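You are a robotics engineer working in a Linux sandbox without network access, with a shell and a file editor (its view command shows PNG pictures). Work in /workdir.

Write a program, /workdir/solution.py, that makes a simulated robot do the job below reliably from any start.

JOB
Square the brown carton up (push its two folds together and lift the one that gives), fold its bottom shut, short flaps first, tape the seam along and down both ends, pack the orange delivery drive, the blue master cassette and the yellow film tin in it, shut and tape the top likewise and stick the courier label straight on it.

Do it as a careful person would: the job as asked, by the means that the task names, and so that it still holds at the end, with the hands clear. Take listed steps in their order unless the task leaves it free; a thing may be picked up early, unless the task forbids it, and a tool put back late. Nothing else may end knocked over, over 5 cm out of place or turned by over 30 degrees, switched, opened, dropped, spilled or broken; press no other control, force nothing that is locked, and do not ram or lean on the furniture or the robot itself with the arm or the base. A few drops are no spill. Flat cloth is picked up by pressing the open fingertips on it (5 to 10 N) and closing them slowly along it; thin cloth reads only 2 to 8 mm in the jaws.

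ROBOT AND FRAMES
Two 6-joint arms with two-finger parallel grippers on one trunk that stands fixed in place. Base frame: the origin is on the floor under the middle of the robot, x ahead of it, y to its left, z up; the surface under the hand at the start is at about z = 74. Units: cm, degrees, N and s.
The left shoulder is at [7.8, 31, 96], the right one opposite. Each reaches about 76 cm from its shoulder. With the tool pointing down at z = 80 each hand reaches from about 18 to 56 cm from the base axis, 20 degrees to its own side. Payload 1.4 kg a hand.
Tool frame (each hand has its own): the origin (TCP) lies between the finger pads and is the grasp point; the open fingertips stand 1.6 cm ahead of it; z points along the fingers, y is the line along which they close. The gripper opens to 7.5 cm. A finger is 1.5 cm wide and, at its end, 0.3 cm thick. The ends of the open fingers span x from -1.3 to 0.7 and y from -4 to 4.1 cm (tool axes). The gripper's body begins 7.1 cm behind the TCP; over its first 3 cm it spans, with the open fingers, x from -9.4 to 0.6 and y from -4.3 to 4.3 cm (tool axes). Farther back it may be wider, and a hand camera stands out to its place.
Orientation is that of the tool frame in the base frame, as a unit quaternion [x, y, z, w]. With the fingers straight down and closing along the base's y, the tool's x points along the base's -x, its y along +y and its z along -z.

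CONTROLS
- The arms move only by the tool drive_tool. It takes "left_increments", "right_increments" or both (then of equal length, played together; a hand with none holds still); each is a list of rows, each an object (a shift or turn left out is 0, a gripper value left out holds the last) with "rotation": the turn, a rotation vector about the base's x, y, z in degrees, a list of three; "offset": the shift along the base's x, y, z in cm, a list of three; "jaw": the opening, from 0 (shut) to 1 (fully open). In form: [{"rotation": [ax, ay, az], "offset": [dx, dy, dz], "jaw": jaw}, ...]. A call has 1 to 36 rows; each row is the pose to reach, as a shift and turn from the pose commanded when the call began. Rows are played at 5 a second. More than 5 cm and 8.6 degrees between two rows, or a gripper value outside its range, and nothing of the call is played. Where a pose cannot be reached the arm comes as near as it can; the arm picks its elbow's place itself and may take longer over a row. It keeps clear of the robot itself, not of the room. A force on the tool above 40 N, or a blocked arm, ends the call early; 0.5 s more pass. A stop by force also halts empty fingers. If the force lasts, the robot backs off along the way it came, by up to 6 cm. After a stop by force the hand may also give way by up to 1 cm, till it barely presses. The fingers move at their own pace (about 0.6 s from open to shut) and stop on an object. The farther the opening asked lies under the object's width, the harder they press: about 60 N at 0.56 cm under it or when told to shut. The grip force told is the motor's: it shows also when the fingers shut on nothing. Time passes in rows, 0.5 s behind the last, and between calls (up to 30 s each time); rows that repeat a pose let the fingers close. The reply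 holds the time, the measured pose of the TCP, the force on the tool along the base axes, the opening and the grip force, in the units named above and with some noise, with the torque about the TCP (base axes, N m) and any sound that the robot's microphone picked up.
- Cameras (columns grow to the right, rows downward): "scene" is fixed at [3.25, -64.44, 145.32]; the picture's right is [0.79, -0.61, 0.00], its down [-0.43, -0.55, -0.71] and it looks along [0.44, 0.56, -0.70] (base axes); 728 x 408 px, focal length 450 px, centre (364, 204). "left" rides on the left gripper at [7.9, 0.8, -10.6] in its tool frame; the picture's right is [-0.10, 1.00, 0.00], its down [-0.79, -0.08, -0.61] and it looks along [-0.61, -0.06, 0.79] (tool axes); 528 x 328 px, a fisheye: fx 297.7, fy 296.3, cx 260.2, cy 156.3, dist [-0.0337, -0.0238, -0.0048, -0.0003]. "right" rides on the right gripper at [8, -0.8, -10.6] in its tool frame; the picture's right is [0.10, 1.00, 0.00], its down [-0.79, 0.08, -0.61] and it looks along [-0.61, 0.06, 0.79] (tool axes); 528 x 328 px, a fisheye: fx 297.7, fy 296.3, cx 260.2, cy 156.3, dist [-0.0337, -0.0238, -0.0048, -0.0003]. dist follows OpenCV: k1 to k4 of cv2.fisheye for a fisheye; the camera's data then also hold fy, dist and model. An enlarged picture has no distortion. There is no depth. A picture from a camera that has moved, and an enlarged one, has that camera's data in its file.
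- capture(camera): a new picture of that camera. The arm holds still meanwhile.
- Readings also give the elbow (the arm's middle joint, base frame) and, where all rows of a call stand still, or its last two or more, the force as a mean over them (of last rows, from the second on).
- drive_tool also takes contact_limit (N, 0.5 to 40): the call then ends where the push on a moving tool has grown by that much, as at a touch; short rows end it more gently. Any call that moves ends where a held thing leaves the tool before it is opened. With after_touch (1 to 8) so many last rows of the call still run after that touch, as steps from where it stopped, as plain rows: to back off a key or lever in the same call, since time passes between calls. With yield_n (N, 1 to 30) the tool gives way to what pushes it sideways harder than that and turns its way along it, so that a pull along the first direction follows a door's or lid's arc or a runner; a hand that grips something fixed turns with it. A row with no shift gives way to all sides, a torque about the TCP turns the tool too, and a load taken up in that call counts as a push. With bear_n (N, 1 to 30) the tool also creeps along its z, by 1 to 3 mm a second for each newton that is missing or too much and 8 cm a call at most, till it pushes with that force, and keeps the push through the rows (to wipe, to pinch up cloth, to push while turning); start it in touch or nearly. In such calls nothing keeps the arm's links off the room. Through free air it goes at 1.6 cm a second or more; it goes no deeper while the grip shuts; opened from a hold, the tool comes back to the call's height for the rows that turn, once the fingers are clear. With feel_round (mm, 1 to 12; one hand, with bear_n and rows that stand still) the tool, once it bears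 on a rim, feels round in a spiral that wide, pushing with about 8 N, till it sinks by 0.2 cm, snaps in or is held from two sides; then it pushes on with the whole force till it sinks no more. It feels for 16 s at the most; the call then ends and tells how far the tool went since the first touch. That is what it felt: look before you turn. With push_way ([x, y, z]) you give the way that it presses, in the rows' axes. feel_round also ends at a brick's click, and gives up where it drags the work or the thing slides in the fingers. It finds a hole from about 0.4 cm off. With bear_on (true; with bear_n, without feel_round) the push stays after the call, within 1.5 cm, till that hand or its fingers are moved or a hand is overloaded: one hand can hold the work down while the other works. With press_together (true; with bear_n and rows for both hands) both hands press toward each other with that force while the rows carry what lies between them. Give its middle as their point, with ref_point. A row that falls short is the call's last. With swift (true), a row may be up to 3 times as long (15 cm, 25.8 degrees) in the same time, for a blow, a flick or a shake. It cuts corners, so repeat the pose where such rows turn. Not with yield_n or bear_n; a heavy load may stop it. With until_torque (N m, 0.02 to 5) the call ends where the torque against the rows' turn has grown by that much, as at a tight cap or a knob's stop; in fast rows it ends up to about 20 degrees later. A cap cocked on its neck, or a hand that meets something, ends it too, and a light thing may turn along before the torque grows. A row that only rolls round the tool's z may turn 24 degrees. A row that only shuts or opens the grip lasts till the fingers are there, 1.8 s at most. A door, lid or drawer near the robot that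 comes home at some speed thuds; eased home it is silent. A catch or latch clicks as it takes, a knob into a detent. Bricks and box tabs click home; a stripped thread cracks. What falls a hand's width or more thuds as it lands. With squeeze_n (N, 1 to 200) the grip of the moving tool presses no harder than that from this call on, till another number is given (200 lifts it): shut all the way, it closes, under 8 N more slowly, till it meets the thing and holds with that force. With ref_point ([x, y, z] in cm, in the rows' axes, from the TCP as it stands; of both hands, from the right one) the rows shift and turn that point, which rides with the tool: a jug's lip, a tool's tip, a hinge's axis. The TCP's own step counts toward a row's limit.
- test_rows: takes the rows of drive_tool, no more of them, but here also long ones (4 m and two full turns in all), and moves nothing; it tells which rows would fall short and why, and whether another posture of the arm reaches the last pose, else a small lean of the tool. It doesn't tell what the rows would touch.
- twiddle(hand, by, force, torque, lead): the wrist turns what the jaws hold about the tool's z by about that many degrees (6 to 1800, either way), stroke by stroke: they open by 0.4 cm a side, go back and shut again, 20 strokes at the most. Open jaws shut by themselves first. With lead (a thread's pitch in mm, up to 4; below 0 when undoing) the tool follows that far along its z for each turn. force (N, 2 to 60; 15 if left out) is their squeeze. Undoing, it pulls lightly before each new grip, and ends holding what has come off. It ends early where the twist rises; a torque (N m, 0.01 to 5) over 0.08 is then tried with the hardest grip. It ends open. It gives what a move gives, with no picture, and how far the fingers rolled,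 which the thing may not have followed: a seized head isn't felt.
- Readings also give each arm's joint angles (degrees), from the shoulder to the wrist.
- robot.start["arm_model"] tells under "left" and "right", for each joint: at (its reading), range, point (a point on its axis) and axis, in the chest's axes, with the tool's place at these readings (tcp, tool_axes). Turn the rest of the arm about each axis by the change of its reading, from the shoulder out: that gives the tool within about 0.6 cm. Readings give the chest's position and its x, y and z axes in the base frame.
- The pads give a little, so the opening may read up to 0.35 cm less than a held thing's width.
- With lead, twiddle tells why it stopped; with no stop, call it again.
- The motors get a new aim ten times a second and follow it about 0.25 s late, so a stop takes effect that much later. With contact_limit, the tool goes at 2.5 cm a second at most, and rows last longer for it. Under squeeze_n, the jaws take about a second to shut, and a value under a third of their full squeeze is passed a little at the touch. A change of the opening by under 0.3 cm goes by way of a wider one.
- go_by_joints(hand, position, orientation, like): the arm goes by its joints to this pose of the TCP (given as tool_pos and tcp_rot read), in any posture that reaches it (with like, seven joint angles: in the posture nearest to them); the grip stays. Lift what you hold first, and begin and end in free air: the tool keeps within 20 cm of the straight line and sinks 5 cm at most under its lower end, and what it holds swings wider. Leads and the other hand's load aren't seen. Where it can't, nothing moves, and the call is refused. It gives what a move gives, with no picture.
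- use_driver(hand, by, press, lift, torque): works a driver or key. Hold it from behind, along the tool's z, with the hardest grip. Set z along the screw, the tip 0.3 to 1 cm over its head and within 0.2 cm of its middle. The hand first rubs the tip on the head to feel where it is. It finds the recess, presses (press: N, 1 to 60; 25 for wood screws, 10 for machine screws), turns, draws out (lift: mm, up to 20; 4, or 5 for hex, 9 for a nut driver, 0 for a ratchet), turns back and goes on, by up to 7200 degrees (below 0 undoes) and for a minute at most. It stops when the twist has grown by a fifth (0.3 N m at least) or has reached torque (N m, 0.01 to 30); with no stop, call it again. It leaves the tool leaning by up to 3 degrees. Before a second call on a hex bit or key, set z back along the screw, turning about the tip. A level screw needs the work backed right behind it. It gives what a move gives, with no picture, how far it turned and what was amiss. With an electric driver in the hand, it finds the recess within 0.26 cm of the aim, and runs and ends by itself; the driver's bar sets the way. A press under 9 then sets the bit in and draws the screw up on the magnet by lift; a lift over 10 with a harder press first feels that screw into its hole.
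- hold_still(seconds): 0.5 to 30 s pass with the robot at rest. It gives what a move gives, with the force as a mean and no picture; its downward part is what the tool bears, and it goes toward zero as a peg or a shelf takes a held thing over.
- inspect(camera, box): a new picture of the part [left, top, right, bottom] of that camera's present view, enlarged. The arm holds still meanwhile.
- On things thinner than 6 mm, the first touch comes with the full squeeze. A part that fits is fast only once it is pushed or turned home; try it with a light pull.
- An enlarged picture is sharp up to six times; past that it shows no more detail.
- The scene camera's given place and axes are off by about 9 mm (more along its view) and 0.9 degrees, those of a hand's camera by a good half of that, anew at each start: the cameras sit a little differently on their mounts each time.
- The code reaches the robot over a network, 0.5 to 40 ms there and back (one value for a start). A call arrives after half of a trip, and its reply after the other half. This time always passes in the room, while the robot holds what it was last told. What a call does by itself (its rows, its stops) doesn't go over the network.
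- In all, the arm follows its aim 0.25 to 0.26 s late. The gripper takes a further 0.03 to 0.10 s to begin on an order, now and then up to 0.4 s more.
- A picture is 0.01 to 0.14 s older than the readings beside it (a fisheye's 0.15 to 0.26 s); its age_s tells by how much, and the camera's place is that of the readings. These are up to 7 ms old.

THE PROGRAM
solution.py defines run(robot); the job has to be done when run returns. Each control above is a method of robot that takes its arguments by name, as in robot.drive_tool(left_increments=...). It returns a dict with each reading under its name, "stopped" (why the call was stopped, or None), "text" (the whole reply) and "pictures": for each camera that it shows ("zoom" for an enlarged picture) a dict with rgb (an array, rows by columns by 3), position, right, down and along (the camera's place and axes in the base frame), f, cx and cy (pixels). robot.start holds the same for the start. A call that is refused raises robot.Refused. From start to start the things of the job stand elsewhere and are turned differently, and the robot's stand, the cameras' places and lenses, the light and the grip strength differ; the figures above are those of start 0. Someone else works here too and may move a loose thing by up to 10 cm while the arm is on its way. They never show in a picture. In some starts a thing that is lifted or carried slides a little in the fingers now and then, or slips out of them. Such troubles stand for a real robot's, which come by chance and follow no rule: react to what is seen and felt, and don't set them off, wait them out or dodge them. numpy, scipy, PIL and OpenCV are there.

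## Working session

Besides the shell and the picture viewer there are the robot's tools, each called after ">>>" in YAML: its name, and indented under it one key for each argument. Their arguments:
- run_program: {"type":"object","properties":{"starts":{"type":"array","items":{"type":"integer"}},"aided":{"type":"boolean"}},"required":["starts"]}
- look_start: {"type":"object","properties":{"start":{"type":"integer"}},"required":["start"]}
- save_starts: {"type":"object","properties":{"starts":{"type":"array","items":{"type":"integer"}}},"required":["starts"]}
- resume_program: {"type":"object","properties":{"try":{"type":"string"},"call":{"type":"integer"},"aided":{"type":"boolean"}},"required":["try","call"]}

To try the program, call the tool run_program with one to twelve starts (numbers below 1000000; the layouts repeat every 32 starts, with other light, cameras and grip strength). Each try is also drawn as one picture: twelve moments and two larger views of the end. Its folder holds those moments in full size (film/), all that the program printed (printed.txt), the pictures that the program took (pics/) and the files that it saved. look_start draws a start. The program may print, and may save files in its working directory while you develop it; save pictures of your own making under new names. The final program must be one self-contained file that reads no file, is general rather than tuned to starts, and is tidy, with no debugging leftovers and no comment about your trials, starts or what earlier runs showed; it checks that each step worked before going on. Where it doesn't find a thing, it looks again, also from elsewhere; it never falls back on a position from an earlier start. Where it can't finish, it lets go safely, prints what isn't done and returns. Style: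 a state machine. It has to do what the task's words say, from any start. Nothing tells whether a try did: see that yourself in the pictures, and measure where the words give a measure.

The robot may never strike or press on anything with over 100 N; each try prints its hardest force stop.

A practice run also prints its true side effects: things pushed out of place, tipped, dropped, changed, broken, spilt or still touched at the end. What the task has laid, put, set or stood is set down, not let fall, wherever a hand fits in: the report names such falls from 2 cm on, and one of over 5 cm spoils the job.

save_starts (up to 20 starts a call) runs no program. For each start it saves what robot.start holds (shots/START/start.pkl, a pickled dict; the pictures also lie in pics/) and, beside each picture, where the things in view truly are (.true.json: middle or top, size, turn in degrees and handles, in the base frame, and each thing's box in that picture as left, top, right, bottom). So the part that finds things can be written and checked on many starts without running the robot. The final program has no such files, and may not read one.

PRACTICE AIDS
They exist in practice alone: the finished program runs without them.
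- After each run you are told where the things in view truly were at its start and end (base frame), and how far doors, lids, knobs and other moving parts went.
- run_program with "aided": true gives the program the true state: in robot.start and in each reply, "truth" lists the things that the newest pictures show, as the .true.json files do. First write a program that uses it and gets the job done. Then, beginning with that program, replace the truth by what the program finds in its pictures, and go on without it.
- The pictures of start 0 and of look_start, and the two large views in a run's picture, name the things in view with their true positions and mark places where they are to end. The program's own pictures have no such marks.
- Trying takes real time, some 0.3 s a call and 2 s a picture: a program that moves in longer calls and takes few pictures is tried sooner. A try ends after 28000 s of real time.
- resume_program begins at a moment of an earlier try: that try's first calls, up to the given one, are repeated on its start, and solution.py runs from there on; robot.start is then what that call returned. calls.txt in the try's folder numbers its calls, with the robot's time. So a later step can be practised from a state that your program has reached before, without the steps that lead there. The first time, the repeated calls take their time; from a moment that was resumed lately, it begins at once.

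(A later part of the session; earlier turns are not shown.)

```bash
cd /workdir && sed -n 1,520p src/f_job.py
```

```text
# ---------------------------------------------------------------- the job

class Taper:
    """Guides the gun's roller over the carton. In the lid's frame x runs along the seam, away from the robot."""

    END = 11.6  # x of the roller's axis when it touches an end wall
    PUSH = 7.0
    ROLLER = Gun.TAPING_HOLD.inv() @ Gun.ROLLER

    def __init__(self, arms, lid):
        self.arms, self.lid, self.trim = arms, lid, NOTHING
        self.low = -5.1 if lid.p[2] > TABLE + 13 else -4.1  # the top's tape ends where the bottom's does

    def step(self, x, z, lean, force=NOTHING):
        """The step that has the roller at x and z on the seam and the handle leaning back."""
        c, s, _ = spoke(lean)
        axes = np.array([(s, 0, -c), (c, 0, s), (0, -1, 0)]).T @ Gun.TAPING_HOLD.R
        return {"right": self.lid @ placing(self.ROLLER, (x, 0, z), axes, force)}

    def far_steps(self):
        end = self.END
        return [self.step(10, 5.5, 20), self.step(8.5, 2.8, 8), self.step(end + 2.9, 2.2, 18), self.step(end + 2.9, self.low, 5),
                self.step(end, -1, 5, -self.PUSH * X)]

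    def near_steps(self):
        end, push = -self.END, self.PUSH * X
        return [self.step(-9, 1.3, 50, -6 * Z), self.step(end - 1.6, -1, 56), self.step(end, -1, 56, push),
                self.step(end, self.low, 56, push), self.step(end - 4.5, -4, 33)]

    def steadying(self, x=1, yaw=0, tilt=35):
        """Steps that press the left fingertips on the lid, out of the other arm's way."""
        return within(self.lid, *({"left": finger("left", (x, y, z), 25, tilt, -press * Z, yaw)}
                                  for y, z, press in ((5, 4, 0), (3, 0.4, 0), (3, 0.4, 21))))

    def roller(self):
        return self.lid.inv() @ (self.arms.pose("right") @ self.ROLLER)

    def sight(self, bare, view):
        """Allow for how far off the seam the roller shows in the left hand's view; `bare` is that view without the gun."""
        ys, (x, y, z) = np.arange(-70, 71) / 10, self.roller()

        def across(view, image, xs, zs):
            return view.sample(self.lid @ slab(xs, zs, ys).reshape(-1, len(ys), 3)[..., (0, 2, 1)], image.astype(np.float32))

        light = np.log(across(bare, bare.light * bare.seen, range(1, 6), [0]).mean(0) + 0.01)
        dip = (np.minimum(np.roll(light, 4), np.roll(light, -4)) - light) * (np.abs(ys) < 2.5)
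        seam = ys[dip.argmax()] if dip.max() > 0.08 else 0.0
        changed = ramp(np.abs(np.log((view.smooth + 9) / (bare.smooth + 9))).max(-1), 0.2, 0.4)
        tape = np.minimum(changed, ramp(view.strength, 0.3, 0.5))
        band = across(view, (2 * tape - 1) * view.seen, [x - 1.2], z - np.linspace(0.4, 1.8, 6)).mean(0)
        match = np.convolve(band, np.ones(49) / 49, "same")
        if match.max() < 0.3:
            raise Trouble("the tape gun's roller does not show over the seam")
        middle = ys[match > match.max() - 0.01].mean()
        self.lid = self.lid @ Pose((seam + y - middle) * Y)

    def roll(self, x, z, lean, push=NOTHING, slack=0.7):
        """Take the roller to a place, trimming the force on the axes that it is free on; tells if tape was heard to unwind."""
        arms, free, calls = self.arms, push == 0, len(self.arms.heard)
        limit = vec(3.0, 1.0 if push.any() else 2.0, 3.0)
        for _ in range(4):
            arms.move(self.step(x, z, lean, push + self.trim * free), speed=5, spin=25)
            miss = ((x, 0, z) - self.roller()) * free
            give = arms.model["right"].give(arms.joints("right"), self.ROLLER) @ self.lid.R
            compliance = np.radians(give.T @ (give * ArmModel.STIFFNESS[:, None]))
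            self.trim = np.clip((self.trim + np.linalg.solve(compliance, miss)) * free, -limit, limit)
            if np.abs(miss[::2] if push.any() else miss).max() < slack:
                break
        if np.abs(miss[::2]).max() > slack + 1.5:
            raise Trouble("the tape gun is held up")
        return "rip" in " ".join(arms.heard[calls:])

    @staticmethod
    def check(unwound, least, where):
        if sum(unwound) < least:
            raise Trouble(f"the tape did not take {where}")

    def up_far_end(self):
        end = self.END
        self.arms.move(self.far_steps()[2], speed=8)
        self.roll(end + 2.4, self.low, 5, slack=0.4)
        self.roll(end, self.low, 5, -1.5 * X, 0.45)
        self.lid = self.lid @ Pose(np.clip(self.roller()[0] - end, -1.5, 1.5) * X)
        unwound = [self.roll(end, z, 5, -self.PUSH * X) for z in np.linspace(self.low, -2.2, 4)]
        self.check([*unwound, any(self.roll(end, z, 5, -self.PUSH * X) for z in (-1.3, -0.9, -0.5))], 2, "on the far end")
        self.roll(end, -0.4, 5, -2.5 * X)
        self.roll(end, 0.2, 5, -1.2 * X)
        self.roll(end - 1.0, 1.9, 7)
        self.roll(9.2, 1.9, 7, slack=0.5)
        self.roll(9.2, 1.4, 8, -3 * Z)

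    def begin_seam(self):
        """Roll toward the left hand, as far as it takes for the tape to hold the flaps."""
        unwound = [self.roll(x, 1.5, 9, -self.PUSH * Z) for x in (9.0, 7.7, 6.3)]
        self.check([*unwound, any(self.roll(x, 1.5, 10, -self.PUSH * Z) for x in (5.0, 4.3, 3.7))], 2, "on the flaps")

    def finish_seam(self):
        xs = np.linspace(3.4, -9.2, 8)
        leans = np.interp(xs, (-9, -5, 1, 9), (50, 34, 18, 8))
        self.check([self.roll(x, 1.5, lean, -self.PUSH * Z) for x, lean in zip(xs, leans)], 5, "along the seam")

    def down_near_end(self):
        """The gun's cheek catches on the wall's edge, so the roller hops over it. Then the gun tips till its blade cuts."""
        arms, end, push = self.arms, -self.END, self.PUSH * X
        self.roll(-10, 1.8, 54, -Z, 1.5)
        self.roll(end - 1.4, 1.3, 56, slack=1.0)
        unwound = []
        for z in (-1.0, *np.linspace(-2.6, -5.6, 6)):
            if z > -3 or self.roller()[2] > z + 1.7:
                self.trim = NOTHING
                self.roll(end - 1.2, self.roller()[2], 56, slack=3.0)
                self.roll(end - 1.2, z, 56, slack=0.5)
                unwound += [self.roll(end, z, 56, 0.3 * push, 2.0)]
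            unwound += [self.roll(end, z, 56, push, 2.0 if z > -2 else 1.0)]
            if self.roller()[2] < (self.low + 0.2 if sum(unwound) > 2 else -4.9):
                break
        for lean in (48, 42, 37, 32):
            calls = len(arms.heard)
            self.roll(end, self.low + 0.5, lean, 4 * X, 3.0)
            if " ".join(arms.heard[calls:]).strip().endswith("snap"):
                break
        arms.move(self.near_steps()[-1], speed=6)
        self.check(unwound, 2, "on the near end")


class Job:
    """The state machine. Each state does one step, checks it, and returns the state to go on with."""

    def __init__(self, robot):
        self.arms = Arms(robot)
        self.carton, self.gun, self.feeder = Carton(), Gun(), Feeder()
        self.items = [Item("delivery drive", "orange", (9.1, 5.5, 2.0), (6.4, 3.7), 3.6),
                      Item("film tin", "yellow", (5.5, 5.5, 2.1), (3.9, 2.8), -5.6),
                      Item("master cassette", "blue", (7.5, 5.2, 1.7), (6.0, 3.6), 0.5, layer=2.1)]
        self.pilot = Pilot(self.arms, [self.carton, self.gun, self.feeder, *self.items])
        self.eyes = Eyes(self.arms, self.pilot)
        self.unpacked = list(self.items)
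        self.gun_home = self.flat_place = self.tape_place = self.pack_place = None
        self.held = {}  # for a hand: what it holds, and the pose in which it took it
        self.label_tilt = self.label_skew = 0.0
        self.gaps = itertools.cycle((1.0, 1.4, 0.7))  # openings that bring the right hand's upper fingertip up to the crease

    def run(self):
        again = {self.square_up: self.lay_out, self.stand_up: self.lay_out, self.long_flaps: self.short_flaps,
                 self.take_gun: self.long_flaps, self.tape: self.long_flaps, self.pack: self.look_inside,
                 self.lay_gun_down: self.check_tape, self.check_tape: self.long_flaps, self.stick_label: self.check_label}
        state, troubles = self.survey, collections.Counter()
        while state:
            try:
                state = state()
            except (Trouble, self.arms.robot.Refused) as trouble:
                print(f"{state.__name__}: {trouble}")
                troubles[state] += 1
                if not self.recover() or troubles[state] > 3:
                    print(f"Not done: {state.__name__} and the steps after it.")
                    return
                state = again.get(state, state)

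    def recover(self):
        """Put down what the hands hold, take them away and look at the carton; tells whether that went well."""
        arms, pilot = self.arms, self.pilot
        for _ in range(3):
            try:
                for hand in HANDS[::-1]:
                    pose, empty = arms.pose(hand), not len(pilot.cargo[hand])
                    arms.move({hand: pose}, jaws={hand: min(arms.width(hand) + 1.5, OPENING)} if empty else {})
                    for _ in range(6):
                        if arms.pose(hand).p[2] < np.clip(pose.p[2] + 3.5, TABLE + 19, TABLE + 25):
                            arms.move({hand: arms.pose(hand).shifted(3 * Z - pose.R[:, 2])}, speed=8)
                            arms.take_as_read(hand)
                for hand in list(self.held):
                    self.put_back(hand)
                pilot.park()
                if not self.carton.taped:
                    self.carton.long = min(self.carton.long, Carton.SPRUNG)
                if self.gun_home:
                    self.eyes.locate(self.carton)
                return True
            except (Trouble, arms.robot.Refused) as trouble:
                print(f"recover: {trouble}")
        return False

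    def grip(self, hand, thing, width, balls, squeeze=200):
        """Shut the fingers on a thing; `balls` fill it, in the tool frame."""
        self.arms.move(jaws={hand: 0}, squeeze_n=squeeze)
        if abs(self.arms.width(hand) - width) > 0.7:
            raise Trouble(f"the {thing.name} is not in the fingers")
        self.held[hand], self.pilot.cargo[hand] = (thing, self.arms.aim[hand]), np.array(balls)
        self.pilot.things.remove(thing)

    def let_go(self, hand, wider):
        self.arms.load[hand], self.pilot.cargo[hand] = (0.0, NOTHING), np.empty((0, 4))
        self.arms.move({hand: self.arms.aim[hand]})
        self.arms.move(jaws={hand: min(self.arms.width(hand) + wider, OPENING)}, squeeze_n=200)
        self.pilot.things.append(self.held.pop(hand)[0])

    def leave(self, hand):
        """Let go of a thing on the table and lift the hand off it."""
        self.let_go(hand, 2.8)
        self.arms.move({hand: self.arms.aim[hand].shifted(7 * Z)})

    def put_back(self, hand):
        """Lay what a hand holds where it was taken, unless it has slipped out."""
        _, hold = self.held[hand]
        if self.arms.width(hand) > 1:
            self.pilot.park(OTHER[hand])
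            self.pilot.go({hand: hold.shifted(7 * Z)})
            self.arms.move({hand: hold}, speed=6)
        self.leave(hand)

    def come_to(self, thing, hand, plan, opening):
        """Go to the first of the steps that plan() gives and look again from there; returns the steps planned anew."""
        for _ in range(4):
            self.pilot.go(plan()[0], {hand: opening})
            before = thing.frame.p
            if not self.eyes.measure(thing, self.eyes.look([hand])):
                self.eyes.locate(thing, [hand])
            if np.linalg.norm(thing.frame.p - before) < 1.5:
                steps = plan()
                self.pilot.go(steps[0], {hand: opening})
                return steps
        raise Trouble(f"the {thing.name} does not stay in its place")

    # ---- looking round and making room

    def survey(self):
        self.eyes.survey(self.carton, [self.gun, self.feeder, *self.items])
        self.eyes.locate(self.gun, ["right"])
        for thing in (self.feeder, *self.items):
            self.eyes.locate(thing, ["left"])
        self.gun_home = self.gun.frame
        return self.turn_gun

    def turn_gun(self):
        """Slide the gun out of the carton's way, and round to where the wrist can take it for taping."""
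        x, y, own = self.gun.values

        def plan(yaw, nearer, aside):
            return within(level(x - nearer, aside, yaw), {"right": Gun.TAPING_HOLD}, {"right": Gun.TAPING_HOLD.shifted(7 * Z)})

        if y > -37 or self.pilot.choose(plan, yaw=[own], nearer=[0], aside=[y])[1] < 0:
            choice, _ = self.pilot.choose(plan, yaw=range(30, 75, 10), nearer=(0, 2, 4, 6, 8), aside=[min(y, -39.5)])
            self.slide_gun(level(x - choice["nearer"], choice["aside"], choice["yaw"]))
        return self.plan

    def plan(self):
        """Pick the places where the carton is squared up, taped and packed."""
        front, pilot = self.eyes.front, self.pilot
        fixed = Solids(self.feeder.parts() + self.gun.parts())

        def spots(x, y, outline):
            grid = [vec(x + dx, y + dy, TABLE) for dx in (0, 2, -2, -4, 4) for dy in range(-10, 15, 2)]
            return sorted(grid, key=lambda p: 2 * abs(p[0] - x) + abs(p[1] - y) - 9 * min(0, fixed.distance(p + outline).min()))[:9]

        def taping(spot, yaw):
            tapers = [Taper(self.arms, level(*spot[:2], yaw, height)) for height in (16.4, 10.1)]
            return [step for taper in tapers for step in
                    taper.far_steps() + [{**taper.steadying()[-1], **step} for step in taper.near_steps()]]

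        def packing(spot, yaw):
            return [step for item in self.items for step in self.lowering(item, level(*spot[:2], yaw))]

        def squaring(spot):
            return [step for phase in self.popping(Pose(spot + 11.6 * Y)) + self.clasping(Pose(spot)) for step in phase[:7]]

        choice, _ = pilot.choose(taping, spot=spots(np.clip(front + 10, 44, 48), -3, drum(0, 0, 14.5, [3])), yaw=(-28, -33, -23))
        self.tape_place = level(*choice["spot"][:2], choice["yaw"])
        choice, _ = pilot.choose(packing, spot=spots(np.clip(front + 9, 38, 47), max(3, front - 26), drum(0, 0, 13, [3])), yaw=(60, 50, 70))
        self.pack_place = level(*choice["spot"][:2], choice["yaw"])
        x, y = self.tape_place.p[:2]
        outline = slab(range(-12, 15, 2), range(-26, 13, 2), [3])
        self.flat_place = Pose(pilot.choose(squaring, fixed, spot=spots(x, y + 2, outline))[0]["spot"])
        return self.clear

    def clear(self):
        """Slide the things to pack out of the carton's way, to where the left hand reaches them well."""
        needed = [self.flat_place @ slab((-12, 12), (-24, 11), (0, 9)), self.flat_place @ slab((-2, 10), (10, 23), (0, 9)),
                  self.tape_place @ drum(0, 0, 14.5, (0, 9)), self.pack_place @ drum(0, 0, 13, (0, 9))]
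        for item in sorted(self.items, key=lambda item: self.pilot.reach("left", item.frame.p)):
            self.make_handy(item, needed)
        return self.lay_out

    def make_handy(self, item, needed):
        neighbours = Solids(self.feeder.parts() + [other.parts()[0] for other in self.unpacked if other is not item])
        needed = Solids(needed)

        def faults(points, spare):
            points = points + Z
            return np.maximum([item.radius + spare - needed.distance(points),
                               item.radius + spare + 1 - neighbours.distance(points),
                               item.radius + spare - 2 - self.eyes.bare_table(points),
                               self.pilot.reach("left", points) - 46 + spare,
                               29 + spare - points[..., 0]], 0).sum(0)

        for tries in range(6):
            if faults(item.frame.p, 0.0) == 0:
                return
            begin = item.frame.p
            grid = slab(range(22, 75), range(-20, 48), [TABLE])
            goal = grid[np.argmin(30 * faults(grid, 1.5) + np.linalg.norm(grid - begin, axis=1) - 1.05 * grid[:, 1])]
            if np.linalg.norm(goal - begin) < 2.0 + tries:
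                return
            self.drag(item, self.slide_way(item, goal, grid[::2]))
            self.eyes.locate(item, ["left"])
        raise Trouble(f"the {item.name} could not be slid within reach")

    def slide_way(self, item, goal, turns):
        """A way over the table with one turn, clear of the feeder and, as far as can be, of the other things."""
        begin, shares = item.frame.p, np.linspace(0, 1, 12)[:, None, None]
        hard, soft = Solids(self.feeder.parts()), self.pilot.solids(item)
        costs = 0
        for end in (begin, goal):
            points = end + shares * (turns - end) + 0.5 * Z
            short = [weight * np.maximum(item.radius + 1 - room, 0) ** 2 for weight, room in
                     ((3, hard.distance(points)), (1, soft.distance(points)), (1, self.eyes.bare_table(points) + 2),
                      (1, points[..., 0] - 30 + item.radius))]
            costs = costs + np.linalg.norm(turns - end, axis=1) * (1 + np.sum(short, 0).mean(0))
        return [begin, turns[np.argmin(costs)], goal]

    def drawing(self, thing, hand, points):
        """Steps that press a fingertip on a thing at the first point and draw it through the others."""
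        pilot = self.pilot

        def plan(pitch, roll, yaw):
            def at(point, force=NOTHING):
                lean = np.interp(pilot.reach(hand, point), (25, 45, 56, 62), (8, 22, 25, 35)) + pitch
                return {hand: finger(hand, point, lean, 0, force, pilot.outward(hand, point) + yaw, roll)}

            pulls = [at(b, 3 * unit(b - a + 1e-6) - 5 * Z) for a, b in zip(points, points[1:])]
            return [at(points[0] + 3.5 * Z), at(points[0], -5 * Z), *pulls, at(points[-1]), at(points[-1] + 4 * Z)]

        return pilot.steps(plan, pilot.solids(thing), pitch=(0, -8, 5, -16), roll=(0, -25, 25), yaw=(0, 20, -20))

    def drag(self, item, way):
        """Draw a thing over the table with a fingertip on its middle, or, from far off, between the fingers."""
        arms, pilot = self.arms, self.pilot
        way = np.vstack([np.linspace(a, b, 8)[:-1] for a, b in zip(way, way[1:])] + way[-1:])
        hand = "right" if pilot.reach("left", way[0]) > max(pilot.reach("right", way[0]), 62) else "left"
        pinch = pilot.reach(hand, way[0]) > 63
        if pinch or hand == "right":
            way = way[:np.argmax(pilot.reach("left", way) < 58) + 1]

        def plan():
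            points = way + np.outer(np.linspace(1, 0, len(way)), item.frame.p - way[0])

            def pinching(pitch, share):
                outward = pilot.outward(hand, points[0])
                yaw = outward + share * wrap(item.values[2] - outward, 180) * (not item.round)
                grip = 1.6 * Z + (3.8 - item.length / 2) * spoke(yaw)
                return [{hand: finger(hand, point + grip, pitch, yaw=yaw)} for point in (points[0] + 4 * Z, *points, points[-1] + 5 * Z)]

            if pinch:
                return pilot.steps(pinching, pilot.solids(item), pitch=(42, 46, 50, 53), share=(1.0, 0.7))
            return self.drawing(item, hand, points + (item.height - 0.1) * Z)

        pilot.park(OTHER[hand])
        _, touch, *pulls, away = self.come_to(item, hand, plan, OPENING * pinch)
        if np.linalg.norm(item.frame.p - way[0]) > 3:
            return
        arms.move(touch, speed=5)
        arms.move(jaws={hand: 0})
        arms.move(*pulls, speed=5 if pinch else 9)
        arms.move(jaws={hand: OPENING * pinch})
        arms.move(away)
        item.values[:2] = way[-1, :2]

    def lay_out(self):
        """Slide the flat carton to where both its folds are free."""
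        carton = self.carton
        others, outline = self.pilot.solids(carton), slab(np.linspace(-11.5, 11.5, 9), np.linspace(-23, 10, 12), [1])
        for _ in range(4):
            self.eyes.locate(carton)
            begin = carton.frame @ Pose(R=turn(Z, -90))
            if (begin.gap(self.flat_place) < (1.8, 7)).all() or carton.values[3] > carton.AJAR:
                return self.square_up if carton.lying else self.short_flaps

            def frames(aside):
                return [begin.shifted(aside).toward(self.flat_place, share) for share in np.linspace(0, 1, 6)]

            def room(aside):
                return min(2.0, *(others.distance(frame @ outline).min() for frame in frames(aside))) - 0.05 * np.abs(aside).sum()

            way = [begin] + frames(max(slab((0, -3), (1, 4, 7), [0]), key=room))
            over, *steps = together(*(self.drawing(carton, hand, [frame @ vec(0, 11 * side - 6.5, 0.8) for frame in way])
                                      for hand, side in SIDE.items()))
            self.pilot.go(over, dict.fromkeys(HANDS, 0))
            self.arms.move(*steps, speed=8)
            carton.values[:3] = *self.flat_place.p[:2], heading(self.flat_place.R[:, 1])
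        raise Trouble("the flat carton did not slide to its place")

    # ---- squaring the carton up

    @staticmethod
    def popping(anchor, span=33.0):
        """Steps that slide the fingertips against the flat carton's folds, lift the right one and push ever harder.

        The walls give only to a push right on the creases, whose heights the slanted fingers take from the table.
        """
        def step(angle, length, push, up=0.0, slid=0.0, tilt=50):
            along = turn(X, -angle) @ -Y
            return {"left": finger("left", (0, -slid, 0.2 + up), 10, tilt, 0.9 * push * along[1] * Y - (2.5 + 0.15 * push) * (up == 0) * Z),
                    "right": finger("right", length * along + (0.4 + up) * Z, 10, 30, -push * along - 3 * (angle + up == 0) * Z)}

        folds = [20 * X + 13 * spoke(corner) for corner in (45, 60, 75, 88, 100, 75, 55, 42)]
        phases = ([step(0, 36.8, 0, up, tilt=-5) for up in (4, 0)], [step(0, 36.8, push, slid=3.2, tilt=-5) for push in (1, 5)],
                  [step(angle, span, 5) for angle in (0, 4, 8, 12)], [step(12, span, push) for push in range(8, 25, 3)],
                  [step(heading(fold), np.linalg.norm(fold) + span - 33, push) for fold, push in zip(folds, (5, 5, 5, 5, 5, 2, 1, 0))],
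                  [step(14, 34, 0, 3)])
        return [within(anchor, *phase) for phase in phases]

    @staticmethod
    def widening(anchor, corner):
        """Steps that come down beside the partly opened carton, push its raised fold on past square, and let go."""
        def step(angle, push=0.0):
            c, s, _ = spoke(angle)
            return {"left": finger("left", 0.1 * Z, 10, 50, vec(0, -0.6 * push / s, -4)),
                    "right": finger("right", (0, -21 - 13 * c, max(13 * s - 2.3, 0.8)), 10, -3, push / s * Y)}

        def away(y):
            return {"left": finger("left", (0, 3.5, 5), 10, 50), "right": finger("right", (0, y, 14), 10, 0)}

        return within(anchor, away(-36), step(corner), *(step(angle, 3.6) for angle in np.linspace(corner, 100, 5)),
                      step(70, 1), step(52), away(-31))

    def pop(self, anchor):
        """Push the folds together till the creases give, and take the rising fold on past square."""
        arms = self.arms

        def span():
            return np.linalg.norm(arms.tip("left") - arms.tip("right"))

        def from_here():
            if not 30.0 < span() < 34.5:
                raise Trouble("the flat carton is not between the fingertips")
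            return self.popping(Pose((*arms.tip("left")[:2], TABLE), anchor.R), span())[2:]

        (over, down), close, *_ = self.popping(anchor)
        self.pilot.go(over, {"left": 0, "right": next(self.gaps)})
        arms.move(down, speed=6)
        arms.move(*close, speed=3)
        arms.move(from_here()[0][0])
        lift, harder, arc, away = from_here()
        arms.move(*lift, speed=4)
        for step in harder:
            before = span()
            arms.move(step, speed=4, dwell=2)
            if span() < min(before - 0.7, 31.5):
                arms.move(*arc, *away, speed=6)
                return
        arms.move(*lift[::-1], over, speed=6)
        raise Trouble("the folds did not give")

    def square_up(self):
        carton = self.carton
        anchor = carton.frame @ Pose(11.6 * X, turn(Z, -90))
        if carton.values[3] < carton.AJAR:
            self.pop(anchor)
        else:
            over, *steps = self.widening(anchor @ Pose(-0.6 * Y), carton.values[3])
            self.pilot.go(over, dict.fromkeys(HANDS, 0))
            self.arms.move(*steps, speed=6)
        carton.values[3] = carton.SLANTED
        self.eyes.locate(carton)
        if carton.values[3] < 35:
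            raise Trouble("the carton did not open")
        return self.stand_up

    @staticmethod
    def clasping(frame, corner=48.0):
        """Steps that push the lying, slanted carton square by its short bottom flaps and clasp it there."""
        def step(angle, gap=0.0, push=0.0, tilt=-3):
            c, s, _ = spoke(angle)
            up, out = vec(0, -c, s), vec(0, s, c)
            left = vec(-7.5, 10, 0.35) + 5.0 * up + (0.55 + gap) * out
            edge = vec(-8.2, -10, 0.35) + 12.7 * up - 0.35 * out
            right = edge - (0, gap + (1.1 if tilt < 20 else 0.2), 2.6)
            along = unit(left - (edge if tilt < 20 else right))
            return {"left": finger("left", left, 30, 35 + 0.62 * (angle - 48), -push * along),
                    "right": finger("right", right, 30, tilt, push * along)}

        return [within(frame, step(corner, 3.5)),
                within(frame, step(corner), *(step(angle, 0, 3.5) for angle in np.linspace(corner, 98, 5)), step(96, 0, 3.5, 65))]

    def stand_up(self):
        """Lift the carton by its short bottom flaps, so that it swings bottom up, and crease them to hold it square."""
        carton, arms = self.carton, self.arms
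        frame = carton.frame @ Pose(R=turn(Z, -90))
        near, clasp = self.clasping(frame, carton.values[3])
        self.pilot.go(near[0], dict.fromkeys(HANDS, 0))
        arms.move(*clasp, speed=4)
        begin = Pose((arms.tip("left") + arms.tip("right")) / 2, frame.R)
        first = begin.inv() @ arms.tip("left")
        last = np.linalg.norm(first) * unit(vec(-2.2, 10, 0))
        end = level(*self.flat_place.p[:2], 0, 21.2)

        def holding(left, pitch, tilt=65, push=3.5, press=0.0):
            return {hand: finger(hand, side * left, pitch, tilt, -side * push * unit(left) - press * Z) for hand, side in SIDE.items()}

        high = end.shifted(vec(-3.5, 0, 1.8))
        lift = [within(begin.toward(high, share), holding(np.linalg.norm(first) * unit(first + (last - first) * share ** 2),
                                                          30 - 15 * share))[0] for share in (0, 0.3, 0.6, 0.85, 1)]
        arms.move(*lift, speed=6, dwell=3)
        crease = within(end, holding(last, 15))
        for inward, lower, tilt, push, press in ((0, 0.8, 62, 8, 0), (1.2, 1.2, 57, 9, 0), (2.2, 2.5, 49, 7, 3),
                                                 (3.0, 3.3, 41, 4, 5), (3.5, 4.8, 33, 1, 5)):
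            crease += within(end.shifted(-lower * Z), holding(last - inward * Y, 15, tilt, push, press))
        arms.move(*crease, speed=4)
        arms.move(*within(end, holding(last + 5 * Y, 15, 30, 0)), speed=6)
        carton.lying, carton.short, carton.values = False, carton.CREASED, vec(*end.p[:2], 97, 95)
        self.eyes.locate(carton)
        if abs(carton.values[3] - 90) > 25:
            raise Trouble("the carton does not stand square")
        return self.short_flaps

    # ---- flaps

    def facing(self, yaw, height=0.0):
        """The standing carton's frame, by whichever end heads nearer to `yaw`."""
        x, y, own = self.carton.values[:3]
        return level(x, y, yaw + wrap(own - yaw, 180), height)
```

```bash
cd /workdir && sed -n 520,845p src/f_job.py
```

```text
        return level(x, y, yaw + wrap(own - yaw, 180), height)

    def short_flaps(self):
        """Bend the short flaps far in, one while the other keeps the carton square, so that they spring back level."""
        carton, arms = self.carton, self.arms
        self.swing(level(*self.flat_place.p[:2], 90), (15.0, 50.0))
        frame = self.facing(90, carton.waist + carton.SHORT_HINGE) @ Pose(R=turn(Z, -90))
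        pushed = np.clip((frame.p - self.flat_place.p)[1], -2.5, 2.5) * (carton.short == carton.CREASED)

        def plan(hand, pitch):
            rest = min(carton.short + 11 * SIDE[hand] * pushed, 50)  # in creasing, the carton went toward the flap that gave more

            def on(angle, push=0.0, gap=0.0):
                c, s, _ = spoke(angle)
                normal = vec(0, c, s)
                at = vec(-1.5, 10.17 - 5.6 * s, 5.6 * c) + (0.4 + gap) * normal
                return either(hand, at, pitch, np.interp(angle, (25, 90, 155), (40, 18, 7)), -push * normal)

            fold = [on(angle, min(0.25 * (angle - rest), 5.5)) for angle in np.linspace(rest, 120, 8)]
            bend, wait = [on(138, 5.5), on(156, 6), on(156, 6), on(138, 4), on(120, 2.5)], [on(120, 4)] * 5
            return within(frame, on(rest, 0, 3), *fold, *(bend + wait if hand == "left" else wait + bend), on(95), on(75), on(75, 0, 9))

        steps = self.pilot.pair(plan, self.pilot.solids(carton), pitch=(18, 24, 30, 36))
        self.pilot.go(steps[0], dict.fromkeys(HANDS, 0))
        for phase in (steps[1:11], steps[11:16], steps[16:]):
            arms.move(*phase, speed=6)
        carton.short = 88
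        self.eyes.locate(carton)
        return self.long_flaps

    def carry(self, *way):
        """Take the standing carton between two fingertips, one on each long side, and their middle through the frames."""
        def plan(hand, pitch, tilt):
            def at(frame, push=4.0, gap=0.0):
                return within(frame, either(hand, (7.1 + gap) * Y, pitch, tilt, -push * Y))[0]

            return [at(way[0], 0, 3), at(way[0], 0), *map(at, way), at(way[-1], 0), at(way[-1], 0, 3.5)]

        beside, *steps = self.pilot.pair(plan, self.pilot.solids(self.carton), pitch=(15, 25, 35, 45, 55), tilt=(60, 55, 50))
        self.pilot.go(beside, dict.fromkeys(HANDS, 0))
        self.arms.move(*steps, speed=5)

    def swing(self, place, tolerance=(2.0, 6.0)):
        """Slide the standing carton round to a place."""
        carton = self.carton
        for _ in range(4):
            begin = self.facing(heading(place.R[:, 0]))
            if (begin.gap(place) < tolerance).all():
                return
            if carton.long:
                self.carry(*(begin.toward(place, share).shifted(3.8 * Z) for share in (0, 0.5, 1)))
            else:
                self.tow(begin, place)
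            carton.values[:3] = *place.p[:2], heading(place.R[:, 0])
            self.eyes.locate(carton)
            tolerance = 1.25 * np.array(tolerance)
        raise Trouble("the carton did not slide to its place")

    def tow(self, begin, place):
        """Pinch an open long flap and draw the carton by it."""
        arms, least = self.arms, wrap(heading(place.R[:, 0]) - heading(begin.R[:, 0]))

        def plan(hand, side, back, lean, pitch, angle):
            hold = Pose((0, side * 6.67, self.carton.lid + 4.4), turn(Z, back) @ turn(Y, -lean) @ DOWN)
            way = [Pose(begin.toward(place, share).p, turn(Z, share * angle) @ begin.R) @ hold for share in np.linspace(0, 1, 7)]
            first, last = (Pose(pose.p + 5 * Z, turn(spoke(self.pilot.outward(hand, pose.p) - 90), pitch) @ pose.R)
                           for pose in (way[0], way[-1]))
            return [{hand: pose} for pose in (first, *way, last)]

        steps = self.pilot.steps(plan, self.pilot.solids(self.carton), hand=("right", "left"), side=(1, -1), back=(0, 180),
                                 lean=(0, 15, -15, 30, -30), pitch=(10, 25), angle=(least, least - math.copysign(180, least)))
        (hand,) = steps[0]
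        self.pilot.park(OTHER[hand])
        self.pilot.go(steps[0], {hand: 4.5})
        arms.move(steps[1], speed=6)
        arms.move(jaws={hand: 0})
        arms.move(*steps[2:-1], spin=30, speed=10)
        arms.move(jaws={hand: 3.5})
        arms.move(steps[-1], speed=8)

    def long_flaps(self):
        """Fold both long flaps down and leave the left hand's open fingers across the seam."""
        carton, arms = self.carton, self.arms
        self.swing(self.tape_place)
        lid = self.facing(0, carton.lid)

        def plan(hand, pitch, tilt, x):
            def on(angle, gap=0.0):
                c, s, _ = spoke(angle)
                normal = vec(0, c, s)
                at = vec(x, 6.67 - 5.4 * s, 5.4 * c - 0.18) + (0.4 + gap) * normal
                return either(hand, at, pitch, tilt - angle * 20 / 90, -min(0.3 * angle, 7.5) * normal)
            return within(lid, on(0, 2.5), *(on(angle) for angle in (0, 10, 25, 40, 55, 70, 80, 90)))

        steps = self.pilot.pair(plan, self.pilot.solids(carton), pitch=(15, 25, 35, 45, 55), tilt=(48,), x=(0, -2, -4))
        self.pilot.go(steps[0], dict.fromkeys(HANDS, 0))
        arms.move(*steps[1:], speed=4)
        if any((lid.inv() @ arms.tip(hand))[2] > 1.8 for hand in HANDS):
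            raise Trouble("the long flaps did not go down")
        carton.long = 90

        def spread(y, z, press=0.0):
            return {"left": finger("left", (-4.3, y, z), 33, 0, -press * Z)}

        keep = finger("right", lid.inv() @ arms.tip("right"), 10, 52, -8.5 * Z)
        arms.move(*within(lid, {"left": finger("left", (-2, 4.3, 7.5), 35, 20), "right": keep}))
        arms.move(*within(lid, spread(1.8, 6.5)), jaws={"left": 3.6})
        arms.move(*within(lid, spread(1.3, 4), spread(0.1, 2.5, 5), spread(-0.3, 0.5, 8), spread(-0.1, 0.5, 22)), speed=4)
        arms.move(*within(lid, {"right": finger("right", (0, -10, 6), 10, 52)}))
        return self.take_gun

    # ---- taping

    def slide_gun(self, goal):
        """Slide the gun round over the table by its handle."""
        gun, hold = self.gun, Gun.SLIDING_HOLD
        self.grasp_gun(hold, 3.0)
        self.arms.move(*({"right": gun.frame.toward(goal, share) @ hold} for share in np.linspace(0, 1, 6)))
        gun.values[:] = *goal.p[:2], heading(goal.R[:, 0])
        self.leave("right")
        self.eyes.locate(gun, ["right"])

    def grasp_gun(self, hold, borne):
        gun, to_tool = self.gun, hold.inv()
        _, grasp = self.come_to(gun, "right", lambda: within(gun.frame, {"right": hold.shifted(9 * Z)}, {"right": hold}), 6)
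        self.arms.move(grasp, speed=8)
        self.grip("right", gun, 2.2, np.column_stack([to_tool @ [(0, 0, 2.9), Gun.ROLLER, (-17.5, -2.5, 2.9)], (6.0, 3.0, 2.0)]))
        self.arms.load["right"] = (borne, to_tool @ Gun.MIDDLE)

    def take_gun(self):
        """Take the gun with the camera on the roller's side."""
        arms = self.arms
        self.eyes.locate(self.gun, ["right"])
        self.turn_gun()
        self.grasp_gun(Gun.TAPING_HOLD, Gun.WEIGHT)
        hold = arms.aim["right"]
        arms.move({"right": hold.shifted(Z)}, {"right": hold.shifted(9 * Z)}, speed=8)
        return self.tape

    def tape(self):
        """Roll tape up the far end, along the seam and down the near end, and tip the gun to cut it."""
        carton, arms, pilot = self.carton, self.arms, self.pilot
        lid = self.facing(0, carton.lid)
        taper, bare = Taper(arms, lid), self.eyes.look(["left"])
        pilot.go(taper.far_steps()[0])
        arms.move(taper.far_steps()[1], speed=6)
        taper.sight(*bare, *self.eyes.look(["left"]))
        taper.up_far_end()
        taper.begin_seam()
        carton.taped = True

        def aside(yaw, pitch):
            return within(lid, {"left": finger("left", (0, 17, 7), pitch, 0, yaw=yaw)})

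        arms.move(*within(lid, *({"left": finger("left", at, pitch)} for at, pitch in (((-5, 0, 0.5), 33), ((-6, 2, 3), 40), ((-6, 9, 3), 40)))), speed=8)
        arms.move(*pilot.steps(aside, pilot.solids(), yaw=(-30, -15, 0), pitch=(35, 45)))
        taper.finish_seam()

        def steady(**values):
            return [{**left, **right} for right in [{}] + taper.near_steps() for left in taper.steadying(**values)]

        steadying = pilot.steps(steady, x=(1, 3, -1, 5), yaw=(0, -20, 20), tilt=(35, 28, 42))[:3]
        pilot.go(steadying[0], {"left": 0})
        arms.move(*steadying[1:], speed=10)
        taper.down_near_end()
        arms.move(*steadying[::-1], speed=10)
        return self.lay_gun_down

    def lay_gun_down(self):
        self.put_back("right")
        return self.check_tape

    def check_tape(self):
        carton = self.carton
        self.eyes.locate(carton)
        if self.feel(carton.lid + 1.2):
            carton.taped = False
            raise Trouble("the tape does not hold the flaps")
        return self.take_label if carton.floored else self.turn_over

    def feel(self, height):
        """Tells whether the left fingertips meet a long flap on their way down to a height."""
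        def plan(pitch):
            return within(self.facing(0, height), *({"left": finger("left", (0, 3, z), pitch)} for z in (6, 0)))

        over, down = self.pilot.steps(plan, pitch=(15, 25, 35))
        self.pilot.go(over, {"left": 0})
        self.arms.move(down, speed=6, dwell=1)
        push = self.arms.push("left")
        self.arms.move(over)
        return push[2] < -4.5

    # ---- turning over and packing

    def turn_over(self):
        """Lift the carton by the long flaps that it stands on, so that it swings round, and set it on its bottom."""
        carton, others = self.carton, self.pilot.solids(self.carton)
        begin, swept = self.facing(0), slab(range(0, 19, 2), (-8, 0, 8), [5])
        frame = max((level(*begin.p[:2], yaw) for yaw in (0, -10, -20, -30)), key=lambda f: min(others.distance(f @ swept).min(), 0))
        way = ((-2, 3.8), (-1, 7), (0, 10.5), (-2, 13), (-2, 16), (0, 19), (2, 19), (2, 12.7))
        self.carry(begin @ Pose((-2, 0, 3.8)), *(frame @ Pose((x, 0, z)) for x, z in way))
        carton.floored, carton.taped, carton.short, carton.long = True, False, 0, 0
        self.eyes.locate(carton)
        if self.feel(carton.lid + carton.FLAP - 2.3):
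            carton.floored, carton.taped, carton.short, carton.long = False, True, 90, 90
            raise Trouble("the carton did not swing round")
        return self.pack

    def lowering(self, item, frame):
        """Steps that take an item into the carton, the hand leaning to keep its camera and wrist off the flaps."""
        end = np.sign(item.place)
        x = end * max(abs(item.place), 2.5)
        return within(frame, *({"left": finger("left", (x, -1.1, z), -12 if item.layer else -17, -11 * end, yaw=90 + 90 * end)}
                               for z in (20, 6 + item.layer, 2.1 + item.layer)))

    def pack(self):
        """Put the next item into the carton."""
        carton, arms, pilot, item = self.carton, self.arms, self.pilot, self.unpacked[0]
        self.swing(self.pack_place, (3.0, 10.0))
        pilot.park("right")
        self.eyes.locate(item, ["left"])
        self.make_handy(item, [carton.frame @ slab((-10.5, 10.5), (-7, 7), (0, 9))])
        frame = self.facing(heading(self.pack_place.R[:, 0]))
        over, low, down = self.lowering(item, frame)
        offset = max(2.5 - abs(item.place), 0)

        def plan(yaw, lean):
            return within(item.frame @ Pose(R=turn(Z, yaw)), *({"left": finger("left", (-offset, 0, z), -lean)} for z in (5, 0.45)))

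        above, grasp = self.come_to(item, "left", lambda: pilot.steps(
            plan, pilot.solids(item), OPENING, yaw=range(0, 360, 45 if item.round else 180),
            lean=np.arange(12 if item.layer else 17, -4, -2.5)), OPENING)
        arms.move(grasp, speed=6)
        self.grip("left", item, item.width, [(side * (item.length / 2 - 3) - offset, 0, 1.0, 2.5) for side in (1, -1)], 30)
        arms.move(above, speed=8)
        pilot.go(over)
        arms.move(low, speed=10)
        arms.move(down, speed=4)
        self.let_go("left", 1.2)
        arms.move(low, over, speed=10)
        return self.look_inside

    def look_inside(self):
        """See whether the item lies in the carton; if not, it is fetched again."""
        item, frame = self.unpacked[0], self.facing(heading(self.pack_place.R[:, 0]))
        self.pilot.go(self.lowering(item, frame)[0], {"left": OPENING})
        (view,) = self.eyes.look(["left"])
        if all(view.area(colour, frame.shifted((2.7 + item.layer) * Z), 18, 11) > 2 for colour in item.patches):
            self.unpacked.remove(item)
            item.values = None
        self.eyes.locate(self.carton)
        return self.pack if self.unpacked else self.short_flaps

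    # ---- label, and tidying up

    def take_label(self):
        """Pinch the label's free end and peel it off the feeder."""
        arms, pilot, feeder = self.arms, self.pilot, self.feeder
        self.swing(self.tape_place, (4.0, 10.0))
        self.eyes.locate(feeder, ["left"])

        def plan(pitch, tilt):
            return within(feeder.frame, *({"left": finger("left", (x, 0, z), pitch, tilt, roll=-90)}
                                          for x, z in ((-8, 8), (-3.8, 7.5), (-6.8, 9), (-11, 14))))

        choice, _ = pilot.choose(plan, pilot.solids(feeder), 3.4, pitch=(65, 60, 55), tilt=(10, 20, 30, 40, 0))
        before, edge, *away = plan(**choice)
        self.label_tilt, self.label_skew = choice["tilt"], 0.0
        pilot.go(before, {"left": 3.4})
        arms.move(edge, speed=5)
        arms.move(jaws={"left": 0})
        arms.move(*away, speed=4)
        (behind,) = self.eyes.look(["left"])
        pilot.cargo["left"] = np.array([(0, 0, z, 4.0) for z in (4, 8)])
        pilot.go(self.offering(-2, -4.5, 8))
        label = Pose(arms.tip("left"), self.facing(0).R @ turn(Y, 36)) @ Pose(3.9 * X)
        match, skew = self.eyes.find_label(self.eyes.lookout({"right": label.p}, 7, lean=0), label)
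        if match < 0.25 and behind.area("pale", feeder.frame @ Pose((0.9, 0, 7.5)), 5, 5) > 10:
            pilot.cargo["left"] = np.empty((0, 4))
            raise Trouble("the label stayed on its feeder")
        if match > 0.45:
            self.label_skew = skew - np.clip(skew, -4, 4)
        return self.stick_label

    def offering(self, x, y, z):
        """The step that holds the label, sloping down along the seam, at a place over the lid."""
        pose = finger("left", (x, y, z), 64, self.label_tilt, yaw=-self.label_skew, roll=-90)
        return {"left": self.facing(0, self.carton.lid) @ pose}

    def stick_label(self):
        """Lay the label's far end on the lid, hold it there with the right hand, slip the left one out and press it on."""
        arms, pilot, left = self.arms, self.pilot, self.offering

        def right(x, z, press=0.0):
            return {"right": self.facing(0, self.carton.lid) @ finger("right", (x, 0, z), 35, 0, -press * Z, yaw=65)}

        arms.move(left(-2, 0, 8))
        arms.move(left(-2, 0, 4.5), left(-3.1, 0, 1.6), speed=3)
        pilot.cargo["left"] = np.zeros((1, 4))
        pilot.go(right(4, 4), {"right": 0})
        pilot.cargo["left"] = np.empty((0, 4))
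        arms.move(right(4, 0.3), right(4, 0.3, 8), speed=5)
        arms.move(left(-3.1, 0, 1.8), jaws={"left": 1.1}, dwell=3)
        arms.move(left(-5.4, 0, 2.2), left(-8, 0, 2.5), left(-10, 0, 5), speed=4)
        pilot.park("left")
        arms.move(right(4, 0.3), right(4, 3), right(-3, 3), right(-3, 0.3), right(-3, 0.3, 8), right(-3, 0.3), right(-3, 5), speed=8)
        return self.check_label

    def check_label(self):
        views = self.eyes.locate(self.carton)
        match, skew = max(self.eyes.find_label([view], self.facing(0, self.carton.lid)) for view in views)
        if match < 0.25 or abs(skew) > 8:
            print("Not done: the label does not lie straight on the lid.")
        return self.tidy

    def tidy(self):
        """Slide the gun back to where it lay and take the hands away."""
        self.eyes.locate(self.gun, ["right"])
        if (self.gun.frame.gap(self.gun_home) > (2.5, 12)).any():
            self.slide_gun(self.gun_home)
        self.pilot.park()
        return None


def run(robot):
    Job(robot).run()
```

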